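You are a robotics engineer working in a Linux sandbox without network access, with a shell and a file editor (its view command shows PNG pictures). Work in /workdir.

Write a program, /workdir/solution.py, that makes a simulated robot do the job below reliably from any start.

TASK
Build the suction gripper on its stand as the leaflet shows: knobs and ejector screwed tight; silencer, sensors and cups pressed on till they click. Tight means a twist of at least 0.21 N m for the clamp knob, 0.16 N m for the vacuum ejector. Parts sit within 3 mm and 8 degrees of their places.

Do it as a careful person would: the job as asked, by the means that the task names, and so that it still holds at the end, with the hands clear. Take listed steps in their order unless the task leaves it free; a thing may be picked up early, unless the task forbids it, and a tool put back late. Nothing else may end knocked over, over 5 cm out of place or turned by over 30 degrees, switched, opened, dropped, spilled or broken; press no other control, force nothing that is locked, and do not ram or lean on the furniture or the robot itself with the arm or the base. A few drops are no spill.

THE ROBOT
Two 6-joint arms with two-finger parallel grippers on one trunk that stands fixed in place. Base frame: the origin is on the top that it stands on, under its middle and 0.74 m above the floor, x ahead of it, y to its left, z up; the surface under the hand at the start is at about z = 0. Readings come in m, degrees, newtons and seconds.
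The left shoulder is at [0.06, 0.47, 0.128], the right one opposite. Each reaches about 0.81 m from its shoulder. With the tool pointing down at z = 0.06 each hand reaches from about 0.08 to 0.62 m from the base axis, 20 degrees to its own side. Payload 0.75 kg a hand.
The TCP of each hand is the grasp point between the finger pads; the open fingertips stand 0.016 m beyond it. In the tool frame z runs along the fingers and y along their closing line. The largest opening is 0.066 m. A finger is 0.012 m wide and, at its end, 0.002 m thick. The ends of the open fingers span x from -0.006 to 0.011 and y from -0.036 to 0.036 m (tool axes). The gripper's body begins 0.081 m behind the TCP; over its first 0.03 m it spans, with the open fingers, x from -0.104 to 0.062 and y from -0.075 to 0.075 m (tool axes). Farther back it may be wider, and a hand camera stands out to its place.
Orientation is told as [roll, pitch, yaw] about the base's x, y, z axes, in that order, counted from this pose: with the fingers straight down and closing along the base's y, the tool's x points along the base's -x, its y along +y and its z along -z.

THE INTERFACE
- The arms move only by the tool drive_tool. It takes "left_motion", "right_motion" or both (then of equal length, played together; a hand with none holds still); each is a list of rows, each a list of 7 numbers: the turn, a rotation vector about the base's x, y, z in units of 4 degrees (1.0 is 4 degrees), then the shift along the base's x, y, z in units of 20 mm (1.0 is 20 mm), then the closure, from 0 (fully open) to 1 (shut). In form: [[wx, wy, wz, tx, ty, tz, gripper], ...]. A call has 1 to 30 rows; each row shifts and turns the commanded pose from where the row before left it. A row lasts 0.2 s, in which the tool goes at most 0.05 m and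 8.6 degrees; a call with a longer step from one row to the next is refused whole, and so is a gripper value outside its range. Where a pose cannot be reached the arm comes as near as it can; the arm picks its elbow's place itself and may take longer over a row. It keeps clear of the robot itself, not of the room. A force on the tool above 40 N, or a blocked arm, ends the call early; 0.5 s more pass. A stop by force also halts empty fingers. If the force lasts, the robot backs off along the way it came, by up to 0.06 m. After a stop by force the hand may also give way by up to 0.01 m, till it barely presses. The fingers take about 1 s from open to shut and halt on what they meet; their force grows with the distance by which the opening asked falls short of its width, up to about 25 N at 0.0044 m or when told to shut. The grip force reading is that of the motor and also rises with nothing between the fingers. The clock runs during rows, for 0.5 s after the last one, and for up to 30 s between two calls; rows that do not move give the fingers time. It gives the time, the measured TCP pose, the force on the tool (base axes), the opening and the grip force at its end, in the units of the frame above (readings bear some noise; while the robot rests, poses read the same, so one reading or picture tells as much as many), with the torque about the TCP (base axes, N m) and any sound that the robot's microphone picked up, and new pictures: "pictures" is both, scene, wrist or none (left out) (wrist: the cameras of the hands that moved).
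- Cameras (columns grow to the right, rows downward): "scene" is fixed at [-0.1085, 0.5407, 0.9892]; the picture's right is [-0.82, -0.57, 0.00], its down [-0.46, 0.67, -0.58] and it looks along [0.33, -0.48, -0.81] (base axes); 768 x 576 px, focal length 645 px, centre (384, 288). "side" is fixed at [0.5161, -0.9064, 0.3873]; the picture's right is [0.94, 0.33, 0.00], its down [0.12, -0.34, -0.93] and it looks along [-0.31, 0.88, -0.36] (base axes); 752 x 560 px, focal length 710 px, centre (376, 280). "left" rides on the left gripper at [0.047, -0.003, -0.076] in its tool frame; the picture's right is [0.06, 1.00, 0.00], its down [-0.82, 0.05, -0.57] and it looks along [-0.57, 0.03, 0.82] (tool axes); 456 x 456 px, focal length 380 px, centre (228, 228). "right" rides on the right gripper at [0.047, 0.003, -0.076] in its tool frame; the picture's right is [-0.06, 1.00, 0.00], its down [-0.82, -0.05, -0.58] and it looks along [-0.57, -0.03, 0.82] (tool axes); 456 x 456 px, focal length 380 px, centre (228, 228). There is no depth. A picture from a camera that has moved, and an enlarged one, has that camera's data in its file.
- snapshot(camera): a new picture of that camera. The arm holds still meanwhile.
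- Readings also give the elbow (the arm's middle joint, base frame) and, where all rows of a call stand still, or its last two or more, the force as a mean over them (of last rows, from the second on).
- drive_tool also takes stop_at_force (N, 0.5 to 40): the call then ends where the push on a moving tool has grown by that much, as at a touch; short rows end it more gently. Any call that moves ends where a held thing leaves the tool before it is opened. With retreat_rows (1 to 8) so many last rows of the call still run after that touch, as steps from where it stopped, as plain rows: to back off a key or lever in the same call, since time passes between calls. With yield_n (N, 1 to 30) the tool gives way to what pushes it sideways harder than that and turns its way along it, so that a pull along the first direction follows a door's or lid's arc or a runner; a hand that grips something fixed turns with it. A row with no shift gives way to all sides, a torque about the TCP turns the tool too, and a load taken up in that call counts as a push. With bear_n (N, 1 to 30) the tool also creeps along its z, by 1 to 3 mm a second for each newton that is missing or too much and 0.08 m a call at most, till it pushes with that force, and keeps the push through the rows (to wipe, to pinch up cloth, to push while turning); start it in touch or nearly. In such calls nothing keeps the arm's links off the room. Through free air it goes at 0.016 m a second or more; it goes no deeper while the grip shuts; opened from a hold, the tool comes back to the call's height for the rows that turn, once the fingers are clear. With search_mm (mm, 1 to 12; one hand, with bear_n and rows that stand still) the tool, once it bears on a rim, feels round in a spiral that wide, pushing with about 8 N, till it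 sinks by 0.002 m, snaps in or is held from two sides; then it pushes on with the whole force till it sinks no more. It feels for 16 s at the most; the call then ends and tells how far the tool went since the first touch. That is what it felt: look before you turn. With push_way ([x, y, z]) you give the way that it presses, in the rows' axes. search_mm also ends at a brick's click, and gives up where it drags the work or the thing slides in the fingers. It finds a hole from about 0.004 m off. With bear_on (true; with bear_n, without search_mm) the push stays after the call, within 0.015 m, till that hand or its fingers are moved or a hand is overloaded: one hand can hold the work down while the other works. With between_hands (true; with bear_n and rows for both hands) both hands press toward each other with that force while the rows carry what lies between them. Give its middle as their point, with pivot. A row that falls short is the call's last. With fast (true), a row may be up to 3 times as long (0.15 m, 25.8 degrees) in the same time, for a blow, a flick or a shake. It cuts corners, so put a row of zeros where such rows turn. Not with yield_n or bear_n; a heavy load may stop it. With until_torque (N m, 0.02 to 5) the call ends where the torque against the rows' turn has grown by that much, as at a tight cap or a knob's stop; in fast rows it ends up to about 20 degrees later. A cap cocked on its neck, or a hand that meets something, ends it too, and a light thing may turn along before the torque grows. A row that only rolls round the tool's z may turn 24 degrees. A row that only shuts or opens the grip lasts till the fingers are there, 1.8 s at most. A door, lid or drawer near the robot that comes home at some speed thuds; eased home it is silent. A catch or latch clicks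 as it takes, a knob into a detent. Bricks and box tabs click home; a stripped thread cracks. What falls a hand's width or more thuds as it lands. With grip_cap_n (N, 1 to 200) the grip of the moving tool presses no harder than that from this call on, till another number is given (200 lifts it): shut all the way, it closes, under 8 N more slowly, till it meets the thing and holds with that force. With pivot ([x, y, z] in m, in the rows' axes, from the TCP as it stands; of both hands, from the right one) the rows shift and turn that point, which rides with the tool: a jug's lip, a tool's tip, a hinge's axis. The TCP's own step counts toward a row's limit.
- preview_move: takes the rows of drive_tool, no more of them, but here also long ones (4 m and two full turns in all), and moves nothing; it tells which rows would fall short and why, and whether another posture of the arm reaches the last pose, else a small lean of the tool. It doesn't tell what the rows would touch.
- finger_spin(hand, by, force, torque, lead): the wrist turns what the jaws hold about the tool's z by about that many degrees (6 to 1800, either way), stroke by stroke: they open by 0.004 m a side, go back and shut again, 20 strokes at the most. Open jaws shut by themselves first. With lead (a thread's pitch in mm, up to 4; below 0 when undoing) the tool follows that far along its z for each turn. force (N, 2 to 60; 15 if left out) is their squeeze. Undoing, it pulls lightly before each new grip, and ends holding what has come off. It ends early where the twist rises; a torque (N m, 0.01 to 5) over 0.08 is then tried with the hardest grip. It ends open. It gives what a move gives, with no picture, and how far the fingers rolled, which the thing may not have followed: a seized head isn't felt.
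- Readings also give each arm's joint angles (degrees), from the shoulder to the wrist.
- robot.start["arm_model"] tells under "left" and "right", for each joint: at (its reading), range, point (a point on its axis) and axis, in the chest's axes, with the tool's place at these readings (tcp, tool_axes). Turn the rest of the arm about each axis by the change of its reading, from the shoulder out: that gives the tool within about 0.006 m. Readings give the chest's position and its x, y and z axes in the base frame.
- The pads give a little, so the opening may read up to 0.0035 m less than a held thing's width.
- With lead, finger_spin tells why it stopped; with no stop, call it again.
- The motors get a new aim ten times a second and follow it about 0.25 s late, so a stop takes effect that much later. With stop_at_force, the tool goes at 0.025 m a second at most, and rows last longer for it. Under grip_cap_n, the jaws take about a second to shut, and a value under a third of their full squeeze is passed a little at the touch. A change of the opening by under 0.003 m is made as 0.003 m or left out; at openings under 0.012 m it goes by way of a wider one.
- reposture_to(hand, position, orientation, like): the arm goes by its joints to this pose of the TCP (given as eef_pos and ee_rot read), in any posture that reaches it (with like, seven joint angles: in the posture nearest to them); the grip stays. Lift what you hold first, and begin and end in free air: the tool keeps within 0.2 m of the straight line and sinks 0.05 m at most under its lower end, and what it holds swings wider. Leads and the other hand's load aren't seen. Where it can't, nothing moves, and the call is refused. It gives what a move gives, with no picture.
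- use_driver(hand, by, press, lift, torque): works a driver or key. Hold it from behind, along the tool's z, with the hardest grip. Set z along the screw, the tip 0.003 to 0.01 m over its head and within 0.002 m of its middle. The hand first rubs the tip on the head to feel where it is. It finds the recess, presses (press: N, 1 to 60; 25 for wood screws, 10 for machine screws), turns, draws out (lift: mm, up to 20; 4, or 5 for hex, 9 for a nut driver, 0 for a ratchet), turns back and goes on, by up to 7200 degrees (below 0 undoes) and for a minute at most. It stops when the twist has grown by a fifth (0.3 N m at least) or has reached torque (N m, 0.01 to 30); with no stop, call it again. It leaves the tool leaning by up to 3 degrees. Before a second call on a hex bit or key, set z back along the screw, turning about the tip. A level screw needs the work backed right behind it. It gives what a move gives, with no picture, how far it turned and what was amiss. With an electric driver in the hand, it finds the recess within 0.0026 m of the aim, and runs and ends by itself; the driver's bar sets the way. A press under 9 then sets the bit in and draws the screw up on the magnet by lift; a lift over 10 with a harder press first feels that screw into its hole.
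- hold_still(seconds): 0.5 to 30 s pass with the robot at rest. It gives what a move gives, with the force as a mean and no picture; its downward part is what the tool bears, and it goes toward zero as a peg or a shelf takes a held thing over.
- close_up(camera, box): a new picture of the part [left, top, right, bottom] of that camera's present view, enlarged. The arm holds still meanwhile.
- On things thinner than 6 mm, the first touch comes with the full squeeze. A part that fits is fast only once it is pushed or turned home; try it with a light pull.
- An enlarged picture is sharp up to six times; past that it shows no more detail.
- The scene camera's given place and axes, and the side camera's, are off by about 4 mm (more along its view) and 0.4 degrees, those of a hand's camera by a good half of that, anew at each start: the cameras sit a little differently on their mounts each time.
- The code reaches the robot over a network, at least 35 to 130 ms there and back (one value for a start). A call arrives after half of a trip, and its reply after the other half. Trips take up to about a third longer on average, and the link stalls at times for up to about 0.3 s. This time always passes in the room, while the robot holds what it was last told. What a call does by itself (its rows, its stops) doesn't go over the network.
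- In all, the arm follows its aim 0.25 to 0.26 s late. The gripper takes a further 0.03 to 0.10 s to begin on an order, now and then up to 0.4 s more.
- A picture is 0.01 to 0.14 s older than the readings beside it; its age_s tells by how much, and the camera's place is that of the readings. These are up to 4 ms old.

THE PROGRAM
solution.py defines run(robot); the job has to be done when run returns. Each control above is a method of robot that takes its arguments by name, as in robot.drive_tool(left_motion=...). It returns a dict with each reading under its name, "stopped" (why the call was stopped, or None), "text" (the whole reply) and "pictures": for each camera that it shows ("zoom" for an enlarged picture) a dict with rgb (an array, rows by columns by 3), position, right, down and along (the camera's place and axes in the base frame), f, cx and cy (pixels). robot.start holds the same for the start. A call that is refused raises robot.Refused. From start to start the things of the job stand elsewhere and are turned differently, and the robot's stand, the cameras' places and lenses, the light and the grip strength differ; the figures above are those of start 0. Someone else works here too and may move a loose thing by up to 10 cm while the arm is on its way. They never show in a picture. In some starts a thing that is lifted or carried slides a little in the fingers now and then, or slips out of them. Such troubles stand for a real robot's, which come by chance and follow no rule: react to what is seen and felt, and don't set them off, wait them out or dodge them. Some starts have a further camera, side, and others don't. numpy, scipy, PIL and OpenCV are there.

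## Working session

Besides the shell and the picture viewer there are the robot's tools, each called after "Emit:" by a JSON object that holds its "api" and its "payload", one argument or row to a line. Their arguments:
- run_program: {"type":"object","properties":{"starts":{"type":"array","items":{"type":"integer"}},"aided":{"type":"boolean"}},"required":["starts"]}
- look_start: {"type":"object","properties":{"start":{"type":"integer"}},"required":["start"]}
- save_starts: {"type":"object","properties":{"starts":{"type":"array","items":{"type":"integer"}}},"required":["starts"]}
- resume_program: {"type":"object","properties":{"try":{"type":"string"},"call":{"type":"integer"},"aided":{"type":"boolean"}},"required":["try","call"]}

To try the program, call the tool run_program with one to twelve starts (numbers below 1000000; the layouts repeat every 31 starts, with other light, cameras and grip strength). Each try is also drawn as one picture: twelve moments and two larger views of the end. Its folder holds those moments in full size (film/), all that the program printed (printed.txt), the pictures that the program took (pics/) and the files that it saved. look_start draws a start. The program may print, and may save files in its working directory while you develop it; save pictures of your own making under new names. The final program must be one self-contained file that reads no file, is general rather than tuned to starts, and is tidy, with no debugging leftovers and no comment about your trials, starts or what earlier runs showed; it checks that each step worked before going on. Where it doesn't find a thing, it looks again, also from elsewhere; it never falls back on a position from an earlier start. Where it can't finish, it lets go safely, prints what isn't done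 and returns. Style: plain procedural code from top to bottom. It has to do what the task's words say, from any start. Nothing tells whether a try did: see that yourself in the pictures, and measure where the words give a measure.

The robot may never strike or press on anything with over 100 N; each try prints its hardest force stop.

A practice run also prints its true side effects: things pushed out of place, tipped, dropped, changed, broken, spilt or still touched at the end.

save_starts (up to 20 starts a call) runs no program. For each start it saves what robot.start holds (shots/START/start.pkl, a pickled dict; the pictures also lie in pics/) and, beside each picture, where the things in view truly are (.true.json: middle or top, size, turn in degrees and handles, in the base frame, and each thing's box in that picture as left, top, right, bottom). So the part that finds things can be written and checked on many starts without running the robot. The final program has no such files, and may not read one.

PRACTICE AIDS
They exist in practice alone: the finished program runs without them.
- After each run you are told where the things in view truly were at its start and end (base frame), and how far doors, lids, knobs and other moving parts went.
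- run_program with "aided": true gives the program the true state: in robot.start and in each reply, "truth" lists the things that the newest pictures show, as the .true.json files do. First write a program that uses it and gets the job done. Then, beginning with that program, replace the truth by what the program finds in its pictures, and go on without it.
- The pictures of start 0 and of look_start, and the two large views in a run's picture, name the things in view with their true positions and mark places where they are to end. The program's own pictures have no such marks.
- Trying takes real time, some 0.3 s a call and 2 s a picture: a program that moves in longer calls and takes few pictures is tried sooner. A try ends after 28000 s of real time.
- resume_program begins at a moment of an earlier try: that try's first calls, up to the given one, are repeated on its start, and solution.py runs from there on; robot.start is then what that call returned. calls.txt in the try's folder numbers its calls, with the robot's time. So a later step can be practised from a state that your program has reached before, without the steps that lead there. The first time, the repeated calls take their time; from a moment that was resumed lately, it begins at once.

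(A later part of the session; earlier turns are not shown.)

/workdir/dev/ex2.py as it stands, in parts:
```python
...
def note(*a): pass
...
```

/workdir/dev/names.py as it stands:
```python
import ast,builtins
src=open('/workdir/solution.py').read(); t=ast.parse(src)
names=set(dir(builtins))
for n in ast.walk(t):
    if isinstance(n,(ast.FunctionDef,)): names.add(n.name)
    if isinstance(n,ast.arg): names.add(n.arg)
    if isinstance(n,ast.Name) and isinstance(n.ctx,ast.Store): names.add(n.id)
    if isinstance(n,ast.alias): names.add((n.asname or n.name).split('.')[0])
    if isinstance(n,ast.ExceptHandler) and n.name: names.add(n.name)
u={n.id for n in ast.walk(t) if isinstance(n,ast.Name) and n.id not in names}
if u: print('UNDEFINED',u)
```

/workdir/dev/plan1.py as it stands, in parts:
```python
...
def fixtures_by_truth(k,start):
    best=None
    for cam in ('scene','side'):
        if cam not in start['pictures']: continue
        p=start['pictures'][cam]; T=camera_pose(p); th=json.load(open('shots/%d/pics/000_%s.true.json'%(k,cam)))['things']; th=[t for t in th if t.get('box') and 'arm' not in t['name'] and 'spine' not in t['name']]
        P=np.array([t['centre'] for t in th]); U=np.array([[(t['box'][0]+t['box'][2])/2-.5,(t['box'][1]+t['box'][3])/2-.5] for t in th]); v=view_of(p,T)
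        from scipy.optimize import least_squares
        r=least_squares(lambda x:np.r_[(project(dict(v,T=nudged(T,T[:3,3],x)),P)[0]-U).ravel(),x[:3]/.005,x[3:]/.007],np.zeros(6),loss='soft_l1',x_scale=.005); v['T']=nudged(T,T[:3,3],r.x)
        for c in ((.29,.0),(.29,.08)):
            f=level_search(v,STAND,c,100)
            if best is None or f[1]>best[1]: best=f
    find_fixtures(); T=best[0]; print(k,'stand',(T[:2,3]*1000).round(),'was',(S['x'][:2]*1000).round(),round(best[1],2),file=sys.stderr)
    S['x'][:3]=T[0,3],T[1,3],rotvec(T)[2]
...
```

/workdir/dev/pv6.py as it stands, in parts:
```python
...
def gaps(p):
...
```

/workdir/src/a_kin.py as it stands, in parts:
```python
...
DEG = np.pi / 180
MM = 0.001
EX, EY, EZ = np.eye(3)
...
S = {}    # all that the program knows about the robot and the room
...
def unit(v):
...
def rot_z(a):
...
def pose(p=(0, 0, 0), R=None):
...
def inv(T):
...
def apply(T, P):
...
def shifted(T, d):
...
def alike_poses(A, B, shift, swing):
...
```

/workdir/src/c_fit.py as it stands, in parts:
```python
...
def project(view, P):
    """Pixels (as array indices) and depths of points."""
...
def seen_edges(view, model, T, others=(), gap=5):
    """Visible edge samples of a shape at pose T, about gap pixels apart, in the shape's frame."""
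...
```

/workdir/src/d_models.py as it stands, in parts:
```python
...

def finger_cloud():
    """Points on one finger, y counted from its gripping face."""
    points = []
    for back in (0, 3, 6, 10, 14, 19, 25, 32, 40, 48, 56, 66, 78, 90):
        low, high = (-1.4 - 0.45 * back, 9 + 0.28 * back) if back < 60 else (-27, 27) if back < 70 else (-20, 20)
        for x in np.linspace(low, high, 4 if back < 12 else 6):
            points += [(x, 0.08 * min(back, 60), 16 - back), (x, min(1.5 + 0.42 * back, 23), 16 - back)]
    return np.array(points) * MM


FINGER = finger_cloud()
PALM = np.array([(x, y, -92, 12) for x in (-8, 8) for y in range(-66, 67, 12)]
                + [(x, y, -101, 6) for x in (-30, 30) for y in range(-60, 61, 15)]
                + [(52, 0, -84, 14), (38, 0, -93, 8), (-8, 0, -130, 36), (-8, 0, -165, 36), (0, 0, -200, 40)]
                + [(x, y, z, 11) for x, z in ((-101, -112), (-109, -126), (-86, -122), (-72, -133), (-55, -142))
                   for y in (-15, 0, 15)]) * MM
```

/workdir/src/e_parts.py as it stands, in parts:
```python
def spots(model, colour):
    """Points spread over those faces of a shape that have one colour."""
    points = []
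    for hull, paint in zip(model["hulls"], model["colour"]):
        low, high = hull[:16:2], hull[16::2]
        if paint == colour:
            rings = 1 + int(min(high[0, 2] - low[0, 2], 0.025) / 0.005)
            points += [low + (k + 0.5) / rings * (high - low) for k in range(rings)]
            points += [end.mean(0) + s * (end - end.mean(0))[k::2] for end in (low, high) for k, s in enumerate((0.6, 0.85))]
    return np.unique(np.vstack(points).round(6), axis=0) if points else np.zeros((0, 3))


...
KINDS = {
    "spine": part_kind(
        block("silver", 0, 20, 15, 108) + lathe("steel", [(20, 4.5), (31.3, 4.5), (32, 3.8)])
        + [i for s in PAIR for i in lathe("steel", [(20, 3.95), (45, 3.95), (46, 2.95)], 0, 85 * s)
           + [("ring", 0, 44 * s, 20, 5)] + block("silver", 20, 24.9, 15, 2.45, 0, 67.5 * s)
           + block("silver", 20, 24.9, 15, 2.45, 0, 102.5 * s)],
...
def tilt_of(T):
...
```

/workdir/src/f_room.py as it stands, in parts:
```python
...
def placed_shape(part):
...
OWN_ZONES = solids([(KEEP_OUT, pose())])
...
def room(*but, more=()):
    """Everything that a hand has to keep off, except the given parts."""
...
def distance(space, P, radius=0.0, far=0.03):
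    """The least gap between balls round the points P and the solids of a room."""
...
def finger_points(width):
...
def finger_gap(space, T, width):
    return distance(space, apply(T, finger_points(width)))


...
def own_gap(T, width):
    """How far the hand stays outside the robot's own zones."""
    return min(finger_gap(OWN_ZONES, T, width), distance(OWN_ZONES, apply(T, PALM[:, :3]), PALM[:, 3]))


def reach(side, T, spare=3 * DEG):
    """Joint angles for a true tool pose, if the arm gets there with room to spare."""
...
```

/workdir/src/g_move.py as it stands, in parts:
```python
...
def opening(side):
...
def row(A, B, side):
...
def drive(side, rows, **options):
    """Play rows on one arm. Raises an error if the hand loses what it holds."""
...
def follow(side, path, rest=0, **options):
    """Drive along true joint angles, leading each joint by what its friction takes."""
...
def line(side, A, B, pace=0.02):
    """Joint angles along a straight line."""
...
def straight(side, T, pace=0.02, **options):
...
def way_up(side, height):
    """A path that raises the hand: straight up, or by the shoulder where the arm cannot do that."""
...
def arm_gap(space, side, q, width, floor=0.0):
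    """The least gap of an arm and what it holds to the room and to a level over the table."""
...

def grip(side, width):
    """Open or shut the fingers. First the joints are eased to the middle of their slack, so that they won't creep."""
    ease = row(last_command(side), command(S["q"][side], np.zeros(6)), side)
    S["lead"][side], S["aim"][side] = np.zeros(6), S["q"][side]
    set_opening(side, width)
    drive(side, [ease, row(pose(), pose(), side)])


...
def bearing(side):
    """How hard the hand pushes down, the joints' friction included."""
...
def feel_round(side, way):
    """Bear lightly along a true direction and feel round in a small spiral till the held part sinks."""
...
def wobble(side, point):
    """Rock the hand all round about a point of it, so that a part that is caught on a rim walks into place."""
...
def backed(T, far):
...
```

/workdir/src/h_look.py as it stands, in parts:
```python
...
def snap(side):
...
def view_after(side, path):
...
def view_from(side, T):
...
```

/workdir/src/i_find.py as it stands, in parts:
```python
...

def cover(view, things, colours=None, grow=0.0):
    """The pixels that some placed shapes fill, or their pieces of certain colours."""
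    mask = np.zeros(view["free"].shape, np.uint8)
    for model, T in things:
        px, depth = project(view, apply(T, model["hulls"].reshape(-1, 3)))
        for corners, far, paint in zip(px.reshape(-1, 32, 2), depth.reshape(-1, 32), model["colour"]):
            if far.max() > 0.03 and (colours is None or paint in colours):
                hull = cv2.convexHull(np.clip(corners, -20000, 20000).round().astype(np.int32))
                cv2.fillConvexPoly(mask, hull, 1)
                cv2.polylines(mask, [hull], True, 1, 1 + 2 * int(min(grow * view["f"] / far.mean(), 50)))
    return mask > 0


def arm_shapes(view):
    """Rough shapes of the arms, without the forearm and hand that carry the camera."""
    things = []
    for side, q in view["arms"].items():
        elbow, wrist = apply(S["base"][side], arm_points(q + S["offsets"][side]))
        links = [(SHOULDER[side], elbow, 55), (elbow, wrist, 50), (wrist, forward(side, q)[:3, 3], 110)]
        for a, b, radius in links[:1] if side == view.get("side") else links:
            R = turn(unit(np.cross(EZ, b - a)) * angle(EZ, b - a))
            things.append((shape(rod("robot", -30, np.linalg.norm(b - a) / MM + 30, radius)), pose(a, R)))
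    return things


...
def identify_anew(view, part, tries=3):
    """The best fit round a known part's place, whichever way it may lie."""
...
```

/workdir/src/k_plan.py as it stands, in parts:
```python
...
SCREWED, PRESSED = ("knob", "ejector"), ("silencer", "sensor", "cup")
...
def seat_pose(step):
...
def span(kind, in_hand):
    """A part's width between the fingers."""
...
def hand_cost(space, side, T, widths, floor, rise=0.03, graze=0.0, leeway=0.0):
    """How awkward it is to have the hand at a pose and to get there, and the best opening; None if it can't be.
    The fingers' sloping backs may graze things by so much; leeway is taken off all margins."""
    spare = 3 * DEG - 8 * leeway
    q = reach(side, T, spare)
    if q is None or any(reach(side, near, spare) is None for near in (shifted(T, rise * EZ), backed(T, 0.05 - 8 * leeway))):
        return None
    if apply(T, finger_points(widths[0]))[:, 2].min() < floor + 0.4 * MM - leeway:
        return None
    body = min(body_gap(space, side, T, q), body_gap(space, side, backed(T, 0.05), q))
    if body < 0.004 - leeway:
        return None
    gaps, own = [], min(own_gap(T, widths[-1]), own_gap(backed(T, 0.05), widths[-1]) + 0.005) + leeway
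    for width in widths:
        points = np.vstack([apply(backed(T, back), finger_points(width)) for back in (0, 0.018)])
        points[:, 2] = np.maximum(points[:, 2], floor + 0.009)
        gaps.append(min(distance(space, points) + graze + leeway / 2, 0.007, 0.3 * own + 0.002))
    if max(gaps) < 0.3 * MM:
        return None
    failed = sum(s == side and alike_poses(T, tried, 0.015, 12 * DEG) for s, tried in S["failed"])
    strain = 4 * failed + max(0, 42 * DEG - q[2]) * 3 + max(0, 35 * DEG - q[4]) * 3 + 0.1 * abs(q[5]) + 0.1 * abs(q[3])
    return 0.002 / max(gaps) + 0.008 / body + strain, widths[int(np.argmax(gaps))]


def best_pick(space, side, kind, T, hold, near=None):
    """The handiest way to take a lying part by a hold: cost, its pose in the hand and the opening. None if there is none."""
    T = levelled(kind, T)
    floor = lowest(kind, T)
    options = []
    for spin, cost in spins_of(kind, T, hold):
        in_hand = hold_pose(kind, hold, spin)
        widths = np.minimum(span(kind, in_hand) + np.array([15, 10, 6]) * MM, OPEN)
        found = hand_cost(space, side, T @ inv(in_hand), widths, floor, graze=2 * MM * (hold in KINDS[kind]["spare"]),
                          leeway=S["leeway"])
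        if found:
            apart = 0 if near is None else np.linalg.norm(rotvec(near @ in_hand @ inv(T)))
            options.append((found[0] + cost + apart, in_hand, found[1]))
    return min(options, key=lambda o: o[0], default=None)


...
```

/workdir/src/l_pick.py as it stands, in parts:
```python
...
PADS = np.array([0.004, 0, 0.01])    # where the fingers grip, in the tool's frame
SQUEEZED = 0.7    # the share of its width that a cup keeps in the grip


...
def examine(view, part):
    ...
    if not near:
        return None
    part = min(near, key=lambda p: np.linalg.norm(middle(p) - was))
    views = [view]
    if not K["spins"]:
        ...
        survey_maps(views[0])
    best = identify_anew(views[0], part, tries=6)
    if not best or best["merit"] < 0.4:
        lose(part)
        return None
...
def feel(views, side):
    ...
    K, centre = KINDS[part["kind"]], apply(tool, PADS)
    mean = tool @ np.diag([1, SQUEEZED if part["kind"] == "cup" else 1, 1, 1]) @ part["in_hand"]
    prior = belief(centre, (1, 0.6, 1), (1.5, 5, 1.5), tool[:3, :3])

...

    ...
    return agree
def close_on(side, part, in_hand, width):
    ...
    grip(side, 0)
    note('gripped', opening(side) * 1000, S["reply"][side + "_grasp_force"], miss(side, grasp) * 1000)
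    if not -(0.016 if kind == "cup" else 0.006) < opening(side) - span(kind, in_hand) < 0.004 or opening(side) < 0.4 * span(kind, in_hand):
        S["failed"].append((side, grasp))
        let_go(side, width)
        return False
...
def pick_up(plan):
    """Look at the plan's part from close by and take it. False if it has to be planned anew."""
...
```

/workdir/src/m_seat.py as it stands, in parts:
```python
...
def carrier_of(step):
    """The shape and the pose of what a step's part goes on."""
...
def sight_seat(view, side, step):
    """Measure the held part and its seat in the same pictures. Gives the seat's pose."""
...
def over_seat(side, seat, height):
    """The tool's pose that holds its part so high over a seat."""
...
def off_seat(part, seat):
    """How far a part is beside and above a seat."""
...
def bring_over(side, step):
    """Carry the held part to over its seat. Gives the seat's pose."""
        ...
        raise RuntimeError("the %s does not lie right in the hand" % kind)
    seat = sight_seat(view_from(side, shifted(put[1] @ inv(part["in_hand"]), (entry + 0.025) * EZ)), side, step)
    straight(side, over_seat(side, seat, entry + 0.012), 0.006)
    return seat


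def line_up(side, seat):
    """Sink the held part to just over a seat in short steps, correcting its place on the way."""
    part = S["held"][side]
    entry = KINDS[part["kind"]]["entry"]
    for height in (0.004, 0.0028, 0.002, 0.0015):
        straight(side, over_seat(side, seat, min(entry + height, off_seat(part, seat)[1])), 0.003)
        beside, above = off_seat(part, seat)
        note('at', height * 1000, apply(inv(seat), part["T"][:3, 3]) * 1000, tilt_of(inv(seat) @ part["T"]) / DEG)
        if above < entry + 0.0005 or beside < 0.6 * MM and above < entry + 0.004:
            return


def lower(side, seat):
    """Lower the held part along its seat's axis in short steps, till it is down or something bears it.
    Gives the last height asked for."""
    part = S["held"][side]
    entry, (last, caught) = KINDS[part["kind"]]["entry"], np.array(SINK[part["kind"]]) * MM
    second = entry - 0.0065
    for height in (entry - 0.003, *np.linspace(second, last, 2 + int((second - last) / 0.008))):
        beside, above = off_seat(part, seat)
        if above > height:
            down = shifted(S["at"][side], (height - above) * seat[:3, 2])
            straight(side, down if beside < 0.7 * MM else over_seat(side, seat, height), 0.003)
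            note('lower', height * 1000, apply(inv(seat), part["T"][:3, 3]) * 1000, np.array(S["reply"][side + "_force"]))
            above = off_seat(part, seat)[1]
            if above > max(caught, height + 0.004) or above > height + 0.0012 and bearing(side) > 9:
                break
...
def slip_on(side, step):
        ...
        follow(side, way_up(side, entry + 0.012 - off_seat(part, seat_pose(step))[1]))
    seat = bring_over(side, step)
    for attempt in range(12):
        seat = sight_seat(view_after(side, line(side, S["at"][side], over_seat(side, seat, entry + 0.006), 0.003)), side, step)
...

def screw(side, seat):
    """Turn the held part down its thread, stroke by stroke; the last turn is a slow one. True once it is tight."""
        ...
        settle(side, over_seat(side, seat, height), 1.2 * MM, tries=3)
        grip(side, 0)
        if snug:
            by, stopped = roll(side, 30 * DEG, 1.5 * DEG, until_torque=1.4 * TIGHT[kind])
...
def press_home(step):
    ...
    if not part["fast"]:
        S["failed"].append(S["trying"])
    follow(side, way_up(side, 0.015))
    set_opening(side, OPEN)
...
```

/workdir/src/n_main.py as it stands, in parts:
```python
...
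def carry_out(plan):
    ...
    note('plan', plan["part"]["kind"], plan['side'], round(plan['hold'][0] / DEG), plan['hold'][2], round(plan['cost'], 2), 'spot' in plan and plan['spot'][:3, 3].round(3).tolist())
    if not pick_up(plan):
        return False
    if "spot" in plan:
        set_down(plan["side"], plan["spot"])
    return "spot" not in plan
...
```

```bash
cd /workdir && python3 - <<'EOF'
def sub(path, old, new):
    s=open(path).read(); assert s.count(old)==1,(path,old,s.count(old)); open(path,'w').write(s.replace(old,new))
def between(path,a,b,new):
    s=open(path).read(); i=s.index(a); j=s.index(b,i); open(path,'w').write(s[:i]+new+s[j:])
d='src/d_models.py'
between(d,'def finger_cloud','PALM =','''def finger_cloud():
    """Points round one finger, y counted from its gripping face."""
    points = []
    for back in (0, 3, 6, 10, 14, 19, 25, 31, 37, 43, 49, 55, 61, 68, 78, 90):
        low, high = (-1.4 - 0.45 * back, 9 + 0.28 * back) if back < 60 else (-27, 27) if back < 70 else (-20, 20)
        inner, outer = 0.08 * min(back, 60), min(1.5 + 0.42 * back, 23)
        points += [(x, y, 16 - back) for x in np.linspace(low, high, max(4, int((high - low) / 7) + 2))
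                   for y in np.linspace(inner, outer, int((outer - inner) / 6.5) + 2) if x in (low, high) or y in (inner, outer)]
    return np.array(points) * MM


FINGER = finger_cloud()
FINGER_BALLS = np.tile(np.clip(-0.06 * FINGER[:, 2], 0, 1.5 * MM), 2)    # radii that close the gaps between the points
''')
f='src/f_room.py'
sub(f,'return distance(space, apply(T, finger_points(width)))','return distance(space, apply(T, finger_points(width)), FINGER_BALLS)')
sub(f,'''    return min(finger_gap(OWN_ZONES, T, width), distance(OWN_ZONES, apply(T, PALM[:, :3]), PALM[:, 3]))''',
'''    return min(distance(OWN_ZONES, apply(T, finger_points(width))), distance(OWN_ZONES, apply(T, PALM[:, :3]), PALM[:, 3]))''')
k='src/k_plan.py'
sub(k,'''        points = np.vstack([apply(backed(T, back), finger_points(width)) for back in (0, 0.018)])
''','''        points = np.vstack([apply(near, finger_points(width)) for near in (T, backed(T, 0.018), shifted(T, 0.015 * EZ))])
''')
sub(k,'''        gaps.append(min(distance(space, points) + graze + leeway / 2, 0.007, 0.3 * own + 0.002))''',
'''        gap = distance(space, points, np.tile(FINGER_BALLS, 3), 0.007) + graze + leeway / 2
        gaps.append(min(gap, 0.007, 0.3 * own + 0.002))''')
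sub(k,'''    failed = sum(s == side and alike_poses(T, tried, 0.015, 12 * DEG) for s, tried in S["failed"])
    strain = 4 * failed + max''','''    failed = sum(cost for s, tried, cost in S["failed"] if s == side and alike_poses(T, tried, 0.015, 20 * DEG))
    strain = failed + max''')
sub(k,'''def best_pick(space, side, kind, T, hold, near=None):
    """The handiest way to take a lying part by a hold: cost, its pose in the hand and the opening. None if there is none."""
''','''def best_pick(space, side, kind, T, hold, near=None):
    """The handiest way to take a lying part by a hold: cost, its pose in the hand and the opening. None if there is none.
    With near, a grasp that was planned before is brought up to date, and its margins may shrink a little."""
''')
sub(k,'leeway=S["leeway"])','leeway=max(S["leeway"], 0 if near is None else MM))')
e='src/e_parts.py'
sub(e,'''            points += [end.mean(0) + s * (end - end.mean(0))[k::2] for end in (low, high) for k, s in enumerate((0.6, 0.85))]
''','''            shares = (0.6, 0.85) if np.ptp(hull, axis=0).max() < 0.06 else np.linspace(0.15, 0.9, 8)
            points += [end.mean(0) + s * (end - end.mean(0))[k % 2::2] for end in (low, high) for k, s in enumerate(shares)]
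''')
i='src/i_find.py'
between(i,'def cover(','def arm_shapes','''def in_front(view, corners, near=0.01):
    """The corners of that piece of a convex body which lies in front of a camera."""
    depth = (corners - view["T"][:3, 3]) @ view["T"][:3, 2] - near
    ahead, behind = corners[depth > 0], corners[depth <= 0]
    share = depth[depth > 0, None] / (depth[depth > 0, None] - depth[depth <= 0])
    return np.vstack([ahead, (ahead[:, None] + share[..., None] * (behind - ahead[:, None])).reshape(-1, 3)])


def cover(view, things, colours=None, grow=0.0):
    """The pixels that some placed shapes fill, or their pieces of certain colours."""
    mask = np.zeros(view["free"].shape, np.uint8)
    for model, T in things:
        for corners, paint in zip(model["hulls"], model["colour"]):
            corners = in_front(view, apply(T, corners))
            if len(corners) and (colours is None or paint in colours):
                px, depth = project(view, corners)
                hull = cv2.convexHull(np.clip(px, -30000, 30000).round().astype(np.int32))
                cv2.fillConvexPoly(mask, hull, 1)
                cv2.polylines(mask, [hull], True, 1, 1 + 2 * int(min(grow * view["f"] / np.ptp([0, depth.max()]), 50)))
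    return mask > 0


''')
sub(i,'np.ptp([0, depth.max()])','depth.max()')
l='src/l_pick.py'
sub(l,'''SQUEEZED = 0.7    # the share of its width that a cup keeps in the grip
''','''CUP_GRIP = 6    # N; a firmer grip squashes a cup
''')
sub(l,'''    best = identify_anew(views[0], part, tries=6)
''','''    views[0]["bench"] |= cover(views[0], [placed_shape(part)], grow=0.009) & (views[0]["free"] > 0)
    best = identify_anew(views[0], part, tries=6)
''')
sub(l,'''    mean = tool @ np.diag([1, SQUEEZED if part["kind"] == "cup" else 1, 1, 1]) @ part["in_hand"]
''','''    kept = min(1, (opening(side) + 0.003) / span(part["kind"], part["in_hand"])) if part["kind"] == "cup" else 1
    mean = tool @ np.diag([1, kept, 1, 1]) @ part["in_hand"]
''')
sub(l,'''    grip(side, 0)
    note('gripped\'''','''    grip(side, 0, CUP_GRIP if kind == "cup" else 200)
    note('gripped\'''')
sub(l,'''        S["failed"].append((side, grasp))
''','''        S["failed"].append((side, grasp, 2.5))
''')
g='src/g_move.py'
sub(g,'def grip(side, width):','def grip(side, width, force=200):')
sub(g,'''    drive(side, [ease, row(pose(), pose(), side)])
''','''    drive(side, [ease] + [row(pose(), pose(), side)] * (1 if force > 10 else 4), grip_cap_n=force)
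''')
m='src/m_seat.py'
sub(m,'''        S["failed"].append(S["trying"])
''','''        S["failed"].append((*S["trying"], 4))
''')
sub(m,'''    seat = sight_seat(view_from(side, shifted(put[1] @ inv(part["in_hand"]), (entry + 0.025) * EZ)), side, step)
    straight(side, over_seat(side, seat, entry + 0.012), 0.006)
''','''    S["trying"] = side, put[1] @ inv(part["in_hand"])
    view = view_from(side, shifted(S["trying"][1], (entry + 0.025) * EZ))
    if len(seen_edges(view, *carrier_of(step), [placed_shape(part)])[0]) < 45:
        aside = shifted(S["at"][side], 0.02 * unit(S["at"][side][:3, 0] * [1, 1, 0]))
        q = reach(side, aside, 0)
        if q is not None and arm_gap(room(), side, q, opening(side)) > 0.004:
            sight_seat(view_after(side, line(side, S["at"][side], aside)), side, step)
            view = view_after(side, line(side, S["at"][side], over_seat(side, seat_pose(step), entry + 0.025)))
    seat = sight_seat(view, side, step)
    straight(side, over_seat(side, seat, entry + 0.012), 0.006)
''')
between(m,'def line_up','def lower','''def line_up(side, seat):
    """Sink the held part to just over a seat in short steps, correcting its place on the way.
    False if something holds the hand up before that."""
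    part = S["held"][side]
    entry = KINDS[part["kind"]]["entry"]
    for height in (0.004, 0.0028, 0.002, 0.0015):
        straight(side, over_seat(side, seat, min(entry + height, off_seat(part, seat)[1])), 0.003)
        beside, above = off_seat(part, seat)
        note('at', height * 1000, apply(inv(seat), part["T"][:3, 3]) * 1000, tilt_of(inv(seat) @ part["T"]) / DEG, bearing(side))
        if above < entry + 0.0005 or beside < 0.6 * MM and above < entry + 0.004:
            break
    return above < entry + 0.005


def rise_from(side, seat, asked):
    """Lift the held part clear of a seat, on which it may be pressing since a lower height was asked for."""
    part = S["held"][side]
    clear = max(KINDS[part["kind"]]["entry"] + 0.007, off_seat(part, seat)[1] + 0.005)
    for _ in range(4):
        follow(side, way_up(side, clear - asked))
        asked = off_seat(part, seat)[1]
        if asked > clear - 0.003:
            return


''')
between(m,'    seat = bring_over(side, step)\n    for attempt','def screw','''    seat, held_up = bring_over(side, step), 0
    for attempt in range(8):
        seat = sight_seat(view_after(side, line(side, S["at"][side], over_seat(side, seat, entry + 0.006), 0.003)), side, step)
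        if tilt_of(part["T"]) > 5 * DEG:
            seat = bring_over(side, step)
            continue
        aim = shifted(seat, 0.4 * MM * np.sqrt(attempt) * rot_z(2.4 * attempt)[0])
        if not line_up(side, aim):
            rise_from(side, seat, entry)
            held_up += 1
            if held_up == 2:
                break
            continue
        asked = lower(side, aim)
        if caught < off_seat(part, seat)[1] < entry + 0.003 and not KINDS[kind]["spins"]:
            wobble(side, part["in_hand"][:3, 3])
            note('wobbled', apply(inv(seat), part["T"][:3, 3]) * 1000)
            if off_seat(part, seat)[1] < caught + 0.001:
                asked = lower(side, seat)
        if off_seat(part, seat)[1] > caught and attempt % 4 == 3 and kind not in (*PRESSED, "spring"):
            feel_round(side, -seat[:3, 2])
        if off_seat(part, seat)[1] < caught:
            seat = sight_seat(snap(side), side, step)
            beside, above = off_seat(part, seat)
            note('seen', attempt, beside * 1000, above * 1000, tilt_of(inv(seat) @ part["T"]) / DEG)
            if above < caught and beside < 0.005 and tilt_of(part["T"]) < 12 * DEG:
                part["seated"], S["built"][step] = True, part
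                return seat
        rise_from(side, seat, asked)
    raise RuntimeError("the %s does not go on its seat" % kind)


''')
n='src/n_main.py'
sub(n,'''    if not pick_up(plan):
        return False
''','''    if not pick_up(plan):
        S["failed"].append((*S["trying"], 1.5))
        return False
''')
sub(n,'''            S["failed"].append(S["trying"])
''','''            S["failed"].append((*S["trying"], 4))
''')
EOF
cd dev; python3 - <<'EOF'
from runlog import *
print(len(FINGER),{k:len(K['spots'][K['colour']]) for k,K in KINDS.items()})
EOF
python3 ex2.py 023_start113 443 silencer; python3 ex2.py 023_start103 120 'cross arm';  python3 ex2.py 023_start94 130 'cross arm'; grep -n "level_search" plan1.py; cd ..; sed -i 's/f=level_search(v,STAND,c,100)/f=max(level_search(v,STAND,c,.16),key=lambda f:f[1])/' dev/plan1.py; bash dev/planall.sh
```

```text
238 {'spine': 148, 'cross arm': 68, 'knob': 40, 'ejector': 88, 'silencer': 72, 'sensor': 56, 'spring': 64, 'cup': 112}
443 [0.3836 0.0132 0.0208] 0.9523150079490923 (np.float64(0.8759044920894707), 76) (np.float64(1.0), np.float64(0.975609756097561)) 1.0
444 [0.3836 0.0132 0.0208] 0.9326049715384359 (np.float64(0.8712561417351242), 155) (np.float64(1.0), np.float64(1.0)) 1.0
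120 [0.3978 0.3352 0.0259] 0.9101086974844449 (np.float64(0.9199527973447255), 204) (np.float64(0.6785714285714286), np.float64(1.0)) 1.0
121 [0.3978 0.3352 0.0259] 0.934202083263791 (np.float64(0.9066383644958922), 238) (np.float64(1.0), np.float64(1.0)) 1.0
130 [0.2352 0.3248 0.0255] 0.9028457306182464 (np.float64(0.907232513900011), 192) (np.float64(0.8214285714285714), np.float64(1.0)) 1.0
131 [0.2352 0.3248 0.0255] 0.9128322154046211 (np.float64(0.8759626473280121), 260) (np.float64(1.0), np.float64(1.0)) 1.0
13:            f=level_search(v,STAND,c,100)
0 [270  10] 19 moves 20s c [] max cost 8.8
1 [319 -38] 23 moves 32s c [] max cost 9.2
2 [270  10] 23 moves 34s c [] max cost 10.1
3 [319  60] 25 moves 44s c [] max cost 13.0
4 [266 107] 22 moves 32s c [] max cost 10.8
5 [318 -38] 24 moves 30s c ['clear-eje:ENDr+90/8>12,-15,t90(11.5)'] max cost 11.5
6 [271   8] 21 moves 31s c [] max cost 8.8
7 [319  58] 20 moves 22s c ['clear-sen:ENDr-90/5>47,-19,t90(11.7)', 'sil: FAIL[([82, -3, 8], 90)] sen'] max cost 11.7
8 [320 -41] 22 moves 21s c [] max cost 10.3
9 [320 -40] 22 moves 22s c [] max cost 9.4
10 [318  11] 22 moves 22s  [] max cost 9.5
11 [319  60] 22 moves 27s  ['sen: SPAREr+60/4>45,-19,t90(13.1)'] max cost 13.1
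12 [319 -38] 22 moves 22s  [] max cost 9.0
13 [269  58] 20 moves 25s  [] max cost 9.0
14 [318  58] 21 moves 29s  ['clear-eje:SPAREl+90/5>18,-1,t90(11.6)', 'sen: FAIL[] spr'] max cost 11.6
15 [319 110] 25 moves 67s  [] max cost 10.9
16 [269 111] 20 moves 20s  [] max cost 10.5
17 [218 108] 23 moves 33s  [] max cost 10.5
18 [319 -38] 22 moves 19s  [] max cost 6.8
19 [320 -39] 24 moves 23s  ['clear-cup:SPAREr-60/4>15,-1,t0(9.2)'] max cost 10.2
20 [319  61] 19 moves 17s  [] max cost 8.3
21 [319 -39] 24 moves 27s  ['clear-sen:SPAREr-90/4>21,-15,t90(11.1)'] max cost 11.1
22 [318 109] 19 moves 16s  [] max cost 9.7
23 [319 -41] 24 moves 26s  [] max cost 9.7
24 [319  60] 21 moves 21s  [] max cost 13.1
25 [268 110] 22 moves 36s  ['sen: SPAREr+90/4>13,-1,t90(13.9)'] max cost 13.9
26 [220  59] 21 moves 24s  [] max cost 10.9
27 [269 110] 20 moves 33s  [] max cost 11.3
28 [319  58] 23 moves 26s  [] max cost 10.0
29 [319 -38] 23 moves 22s  [] max cost 10.1
30 [265  56] 23 moves 39s  ['spr: SPAREr+0/4>41,-23,t0(8.1)'] max cost 13.0
```

```bash
cd /workdir && ls && wc -l src/*.py && cat dev/build.sh && cat dev/full.py && cat dev/hook.py
```

```text
__pycache__
dev
pics
runs
shots
solution.py
src
src_bak_0130
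src_bak_023
src_bak_0430
src_bak_0515
start0
tmp
   127 src/a_kin.py
   108 src/b_shape.py
   161 src/c_fit.py
    53 src/d_models.py
   104 src/e_parts.py
   102 src/f_room.py
   301 src/g_move.py
   242 src/h_look.py
   281 src/i_find.py
    92 src/j_survey.py
   283 src/k_plan.py
   206 src/l_pick.py
   316 src/m_seat.py
   128 src/n_main.py
  2504 total
#!/bin/bash
cd /workdir; cat src/[a-y]_*.py dev/hook.py "$@" > solution.py; python3 -m py_compile solution.py && date
python3 dev/names.py
ONLY=None
def run(robot):
  try:
    begin(robot)
    first_look()
    for p in S['parts']: note('part',p['kind'],middle(p)*1000,tilt_of(p['T'])/DEG,p['merit'])
    go(ONLY or range(len(STEPS)))
  except Exception: note(_tb.format_exc()); checkpoint()

# ---- development hooks (not part of the final program)
import pickle as _pk, os as _os, traceback as _tb
_LOG=open('log.pkl','wb'); _TXT=open('notes.txt','w'); _N=[0]; _call=call
CAP=[2300,9]
def note(*a):
    if a[0] in('TROUBLE','GONE'): CAP[1]-=1
    print('%4d %6.1f'%(_N[0],S['reply']['clock']),*[np.round(x,2).tolist() if isinstance(x,np.ndarray) else round(float(x),3) if isinstance(x,(float,np.floating)) else x for x in a],file=_TXT,flush=True)
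def _state(): return dict({k:v for k,v in S.items() if k not in('robot','reply','views')},last={k:v for k,v in S['reply'].items() if k!='pictures'})
def call(name,**k):
    if S['reply']['clock']>CAP[0] or CAP[1]<0: note('CAPPED'); CAP[:]=[1e9,99]; raise KeyError('cap')
    r=_call(name,**k); _N[0]+=1
    if 'truth' in r and r['truth']: S['truth']=r['truth']
    _pk.dump(('call',_N[0],name,k,{a:b for a,b in r.items() if a!='pictures'},{s:S['at'][s] for s in SIDES},{s:S['lead'][s].copy() for s in SIDES}),_LOG); _LOG.flush()
    if r.get('stopped'): note('STOPPED',name,r['stopped'])
    for key in r:
        if 'sound' in key or 'heard' in key: note('SOUND',name,key,r[key])
    return r
_hv=hand_view
def hand_view(side,picture,masked=True):
    v=_hv(side,picture,masked); v['n']=_N[0]
    _pk.dump(('view',_N[0],{k:v[k] for k in('T','f','c','side','q','tool','arms')},opening(side),np.array(picture['position']),[{a:b for a,b in p.items()} for p in S['parts']],{k:S[k] for k in('stand','tray','leaflet')}),_LOG); _LOG.flush()
    return v
_follow=follow
def follow(side,path,rest=0,**o):
    r=_follow(side,path,rest,**o)
    _pk.dump(('follow',_N[0],side,np.array(path),S['q'][side]+S['offsets'][side],bool(S['held'][side])),_LOG)
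    return r
def checkpoint(): _pk.dump((_state(),_N[0]),open('cp_%d.pkl'%_N[0],'wb')); note('checkpoint')
def restore(robot,path):
    st,n=_pk.load(open(path,'rb')); S.update(st); S['robot']=robot; S['reply']=robot.start if 'left_eef_pos' in robot.start else st['last']; _N[0]=n; S.setdefault("snaps",0); S.setdefault("leeway",0.0)
def told(r):
    import re
    return ' | '.join(l for l in r['text'].split('\n') if not re.match(r'(left_|right_|chest|clock|truth)',l))[:600]
def go(steps):
    import resource
    bad=[]
    for step in steps:
        checkpoint(); note('=== STEP',step,STEPS[step][0],'cpu',time.process_time(),'MB',resource.getrusage(0).ru_maxrss//1024)
        try:
            if not build(step): note('UNSURE',step); bad.append((step,'unsure'))
        except RuntimeError:
            note('FAILED',_tb.format_exc()[-300:]); checkpoint(); bad.append((step,'failed'))
            if step<3 or any(S['held'].values()) or len(bad)>2: break
    for side in SIDES: park(side)
    note('END',bad); print('END',bad,'snaps',S['snaps'])
```

```bash
cd /workdir && cat src/n_main.py
```

```text
# ---------------------------------------------------------------- the job

def hunt(kind):
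    """Look round until a loose part of a kind is known: first where it was lost, then everywhere, ever closer."""
    for far in (0.3, 0.3, 0.24):
        search(SIDES, lambda: loose(kind), far)
        if loose(kind):
            return
        S["unseen"] = S["open_cells"].copy()
    raise RuntimeError("no %s is to be found" % kind)


def find_hole():
    for part in loose("silencer"):
        if "hole" not in part:
            look_for_hole(part)


def carry_out(plan):
    """Take a plan's part, and set it down if the plan says so. True if it is now in the hand."""
    note('plan', plan["part"]["kind"], plan['side'], round(plan['hold'][0] / DEG), plan['hold'][2], round(plan['cost'], 2), 'spot' in plan and plan['spot'][:3, 3].round(3).tolist())
    if not pick_up(plan):
        S["failed"].append((*S["trying"], 1.5))
        return False
    if "spot" in plan:
        set_down(plan["side"], plan["spot"])
    return "spot" not in plan


def clear_site():
    """Move away the parts that lie where the gripper is to be built."""
    for _ in range(14):
        find_hole()
        plans = (plan_to_clear(part) for part in loose() if hemmed_in(part))
        plan = next((plan for plan in plans if plan), None)
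        if not plan:
            return
        carry_out(plan)


def fetch(step):
    """Get a step's part into a hand that can build it in. Gives that hand."""
    kind, S["leeway"] = STEPS[step][0], 0.0
    for _ in range(12):
        if not loose(kind):
            hunt(kind)
        find_hole()
        plan = plan_for(step)
        if plan and carry_out(plan):
            return plan["side"]
        if not plan and S["leeway"] > 2.5 * MM:
            for part in loose(kind):
                lose(part)
            raise RuntimeError("no hand can take the %s" % kind)
        S["leeway"] += 0 if plan else 1.5 * MM
    raise RuntimeError("the %s could not be picked up" % kind)


def put_aside(side):
    """Lay a held part on a free place of the table."""
    part = S["held"][side]
    kind, space = part["kind"], room(more=still_to_come())
    for tilts in (KINDS[kind]["rests"], [angle(part["in_hand"][:3, 2], -EZ)]):
        for spot in free_spots(part, [side])[:60:3]:
            for T in [T for tilt in tilts for T in lay_downs(kind, spot, tilt)]:
                if distance(space, apply(T, KINDS[kind]["skin"])) > 0.01 and put_as_held(side, alike(kind, T, part["in_hand"])):
                    return set_down(side, T)
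    raise RuntimeError("there is no place to set the %s down" % kind)


def recover():
    """After a mishap: let go of a part that is on its seat, lay any other down, and get the hand clear."""
    side = S["busy"]
    part = S["held"][side]
    if part and part["seated"]:
        let_go(side, release_width(side))
    elif part:
        follow(side, way_up(side, 0.035))
        put_aside(side)
    elif arm_gap(room(), side, S["q"][side] + S["offsets"][side], opening(side)) < 0.012:
        let_go(side, max(opening(side), 0.02))


def is_done(step):
    part = S["built"][step]
    if part["kind"] in PRESSED:
        return part["fast"]
    return sits(step) and (part["fast"] or part["kind"] not in SCREWED)


def work_on(step, mends):
    """Do the next thing that a step needs. Gives the view of its part after that."""
    if step == 0 and step not in S["built"]:
        clear_site()
    if step not in S["built"]:
        return put_on(fetch(step), step)
    if STEPS[step][0] in PRESSED and (mends % 3 or sits(step)):
        return press_home(step)
    return put_on(take_again(step), step)


def build(step):
    """Do one step of the leaflet and check it, mending what went wrong. True if it is done for sure."""
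    kind, mends, troubled = STEPS[step][0], 0, False
    for _ in range(12):
        try:
            if troubled:
                recover()
                view, troubled = None, False
            else:
                mends += step in S["built"]
                view = work_on(step, mends)
            if step in S["built"] and not is_there(step, view):
                note('GONE')
                lose(S["built"].pop(step))
                mends = 0
            elif step in S["built"] and (is_done(step) or mends >= (5 if kind in PRESSED else 2)):
                done, part, seat = is_done(step), S["built"][step], seat_pose(step)
                part["T"] = seat @ pose(R=rot_z(spin_on(seat, part["T"])))
                return done
        except RuntimeError as trouble:
            note('TROUBLE', trouble)
            S["failed"].append((*S["trying"], 4))
            troubled = True
        checkpoint()
    raise RuntimeError("the %s could not be built in" % kind)
```

```bash
cd /workdir && bash dev/build.sh dev/full.py && python3 -c "print([s%31 for s in (126,127,129,131,135,139,143,145,148,149,151,154)])"
```

```text
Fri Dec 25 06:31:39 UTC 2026
[2, 3, 5, 7, 11, 15, 19, 21, 24, 25, 27, 30]
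```

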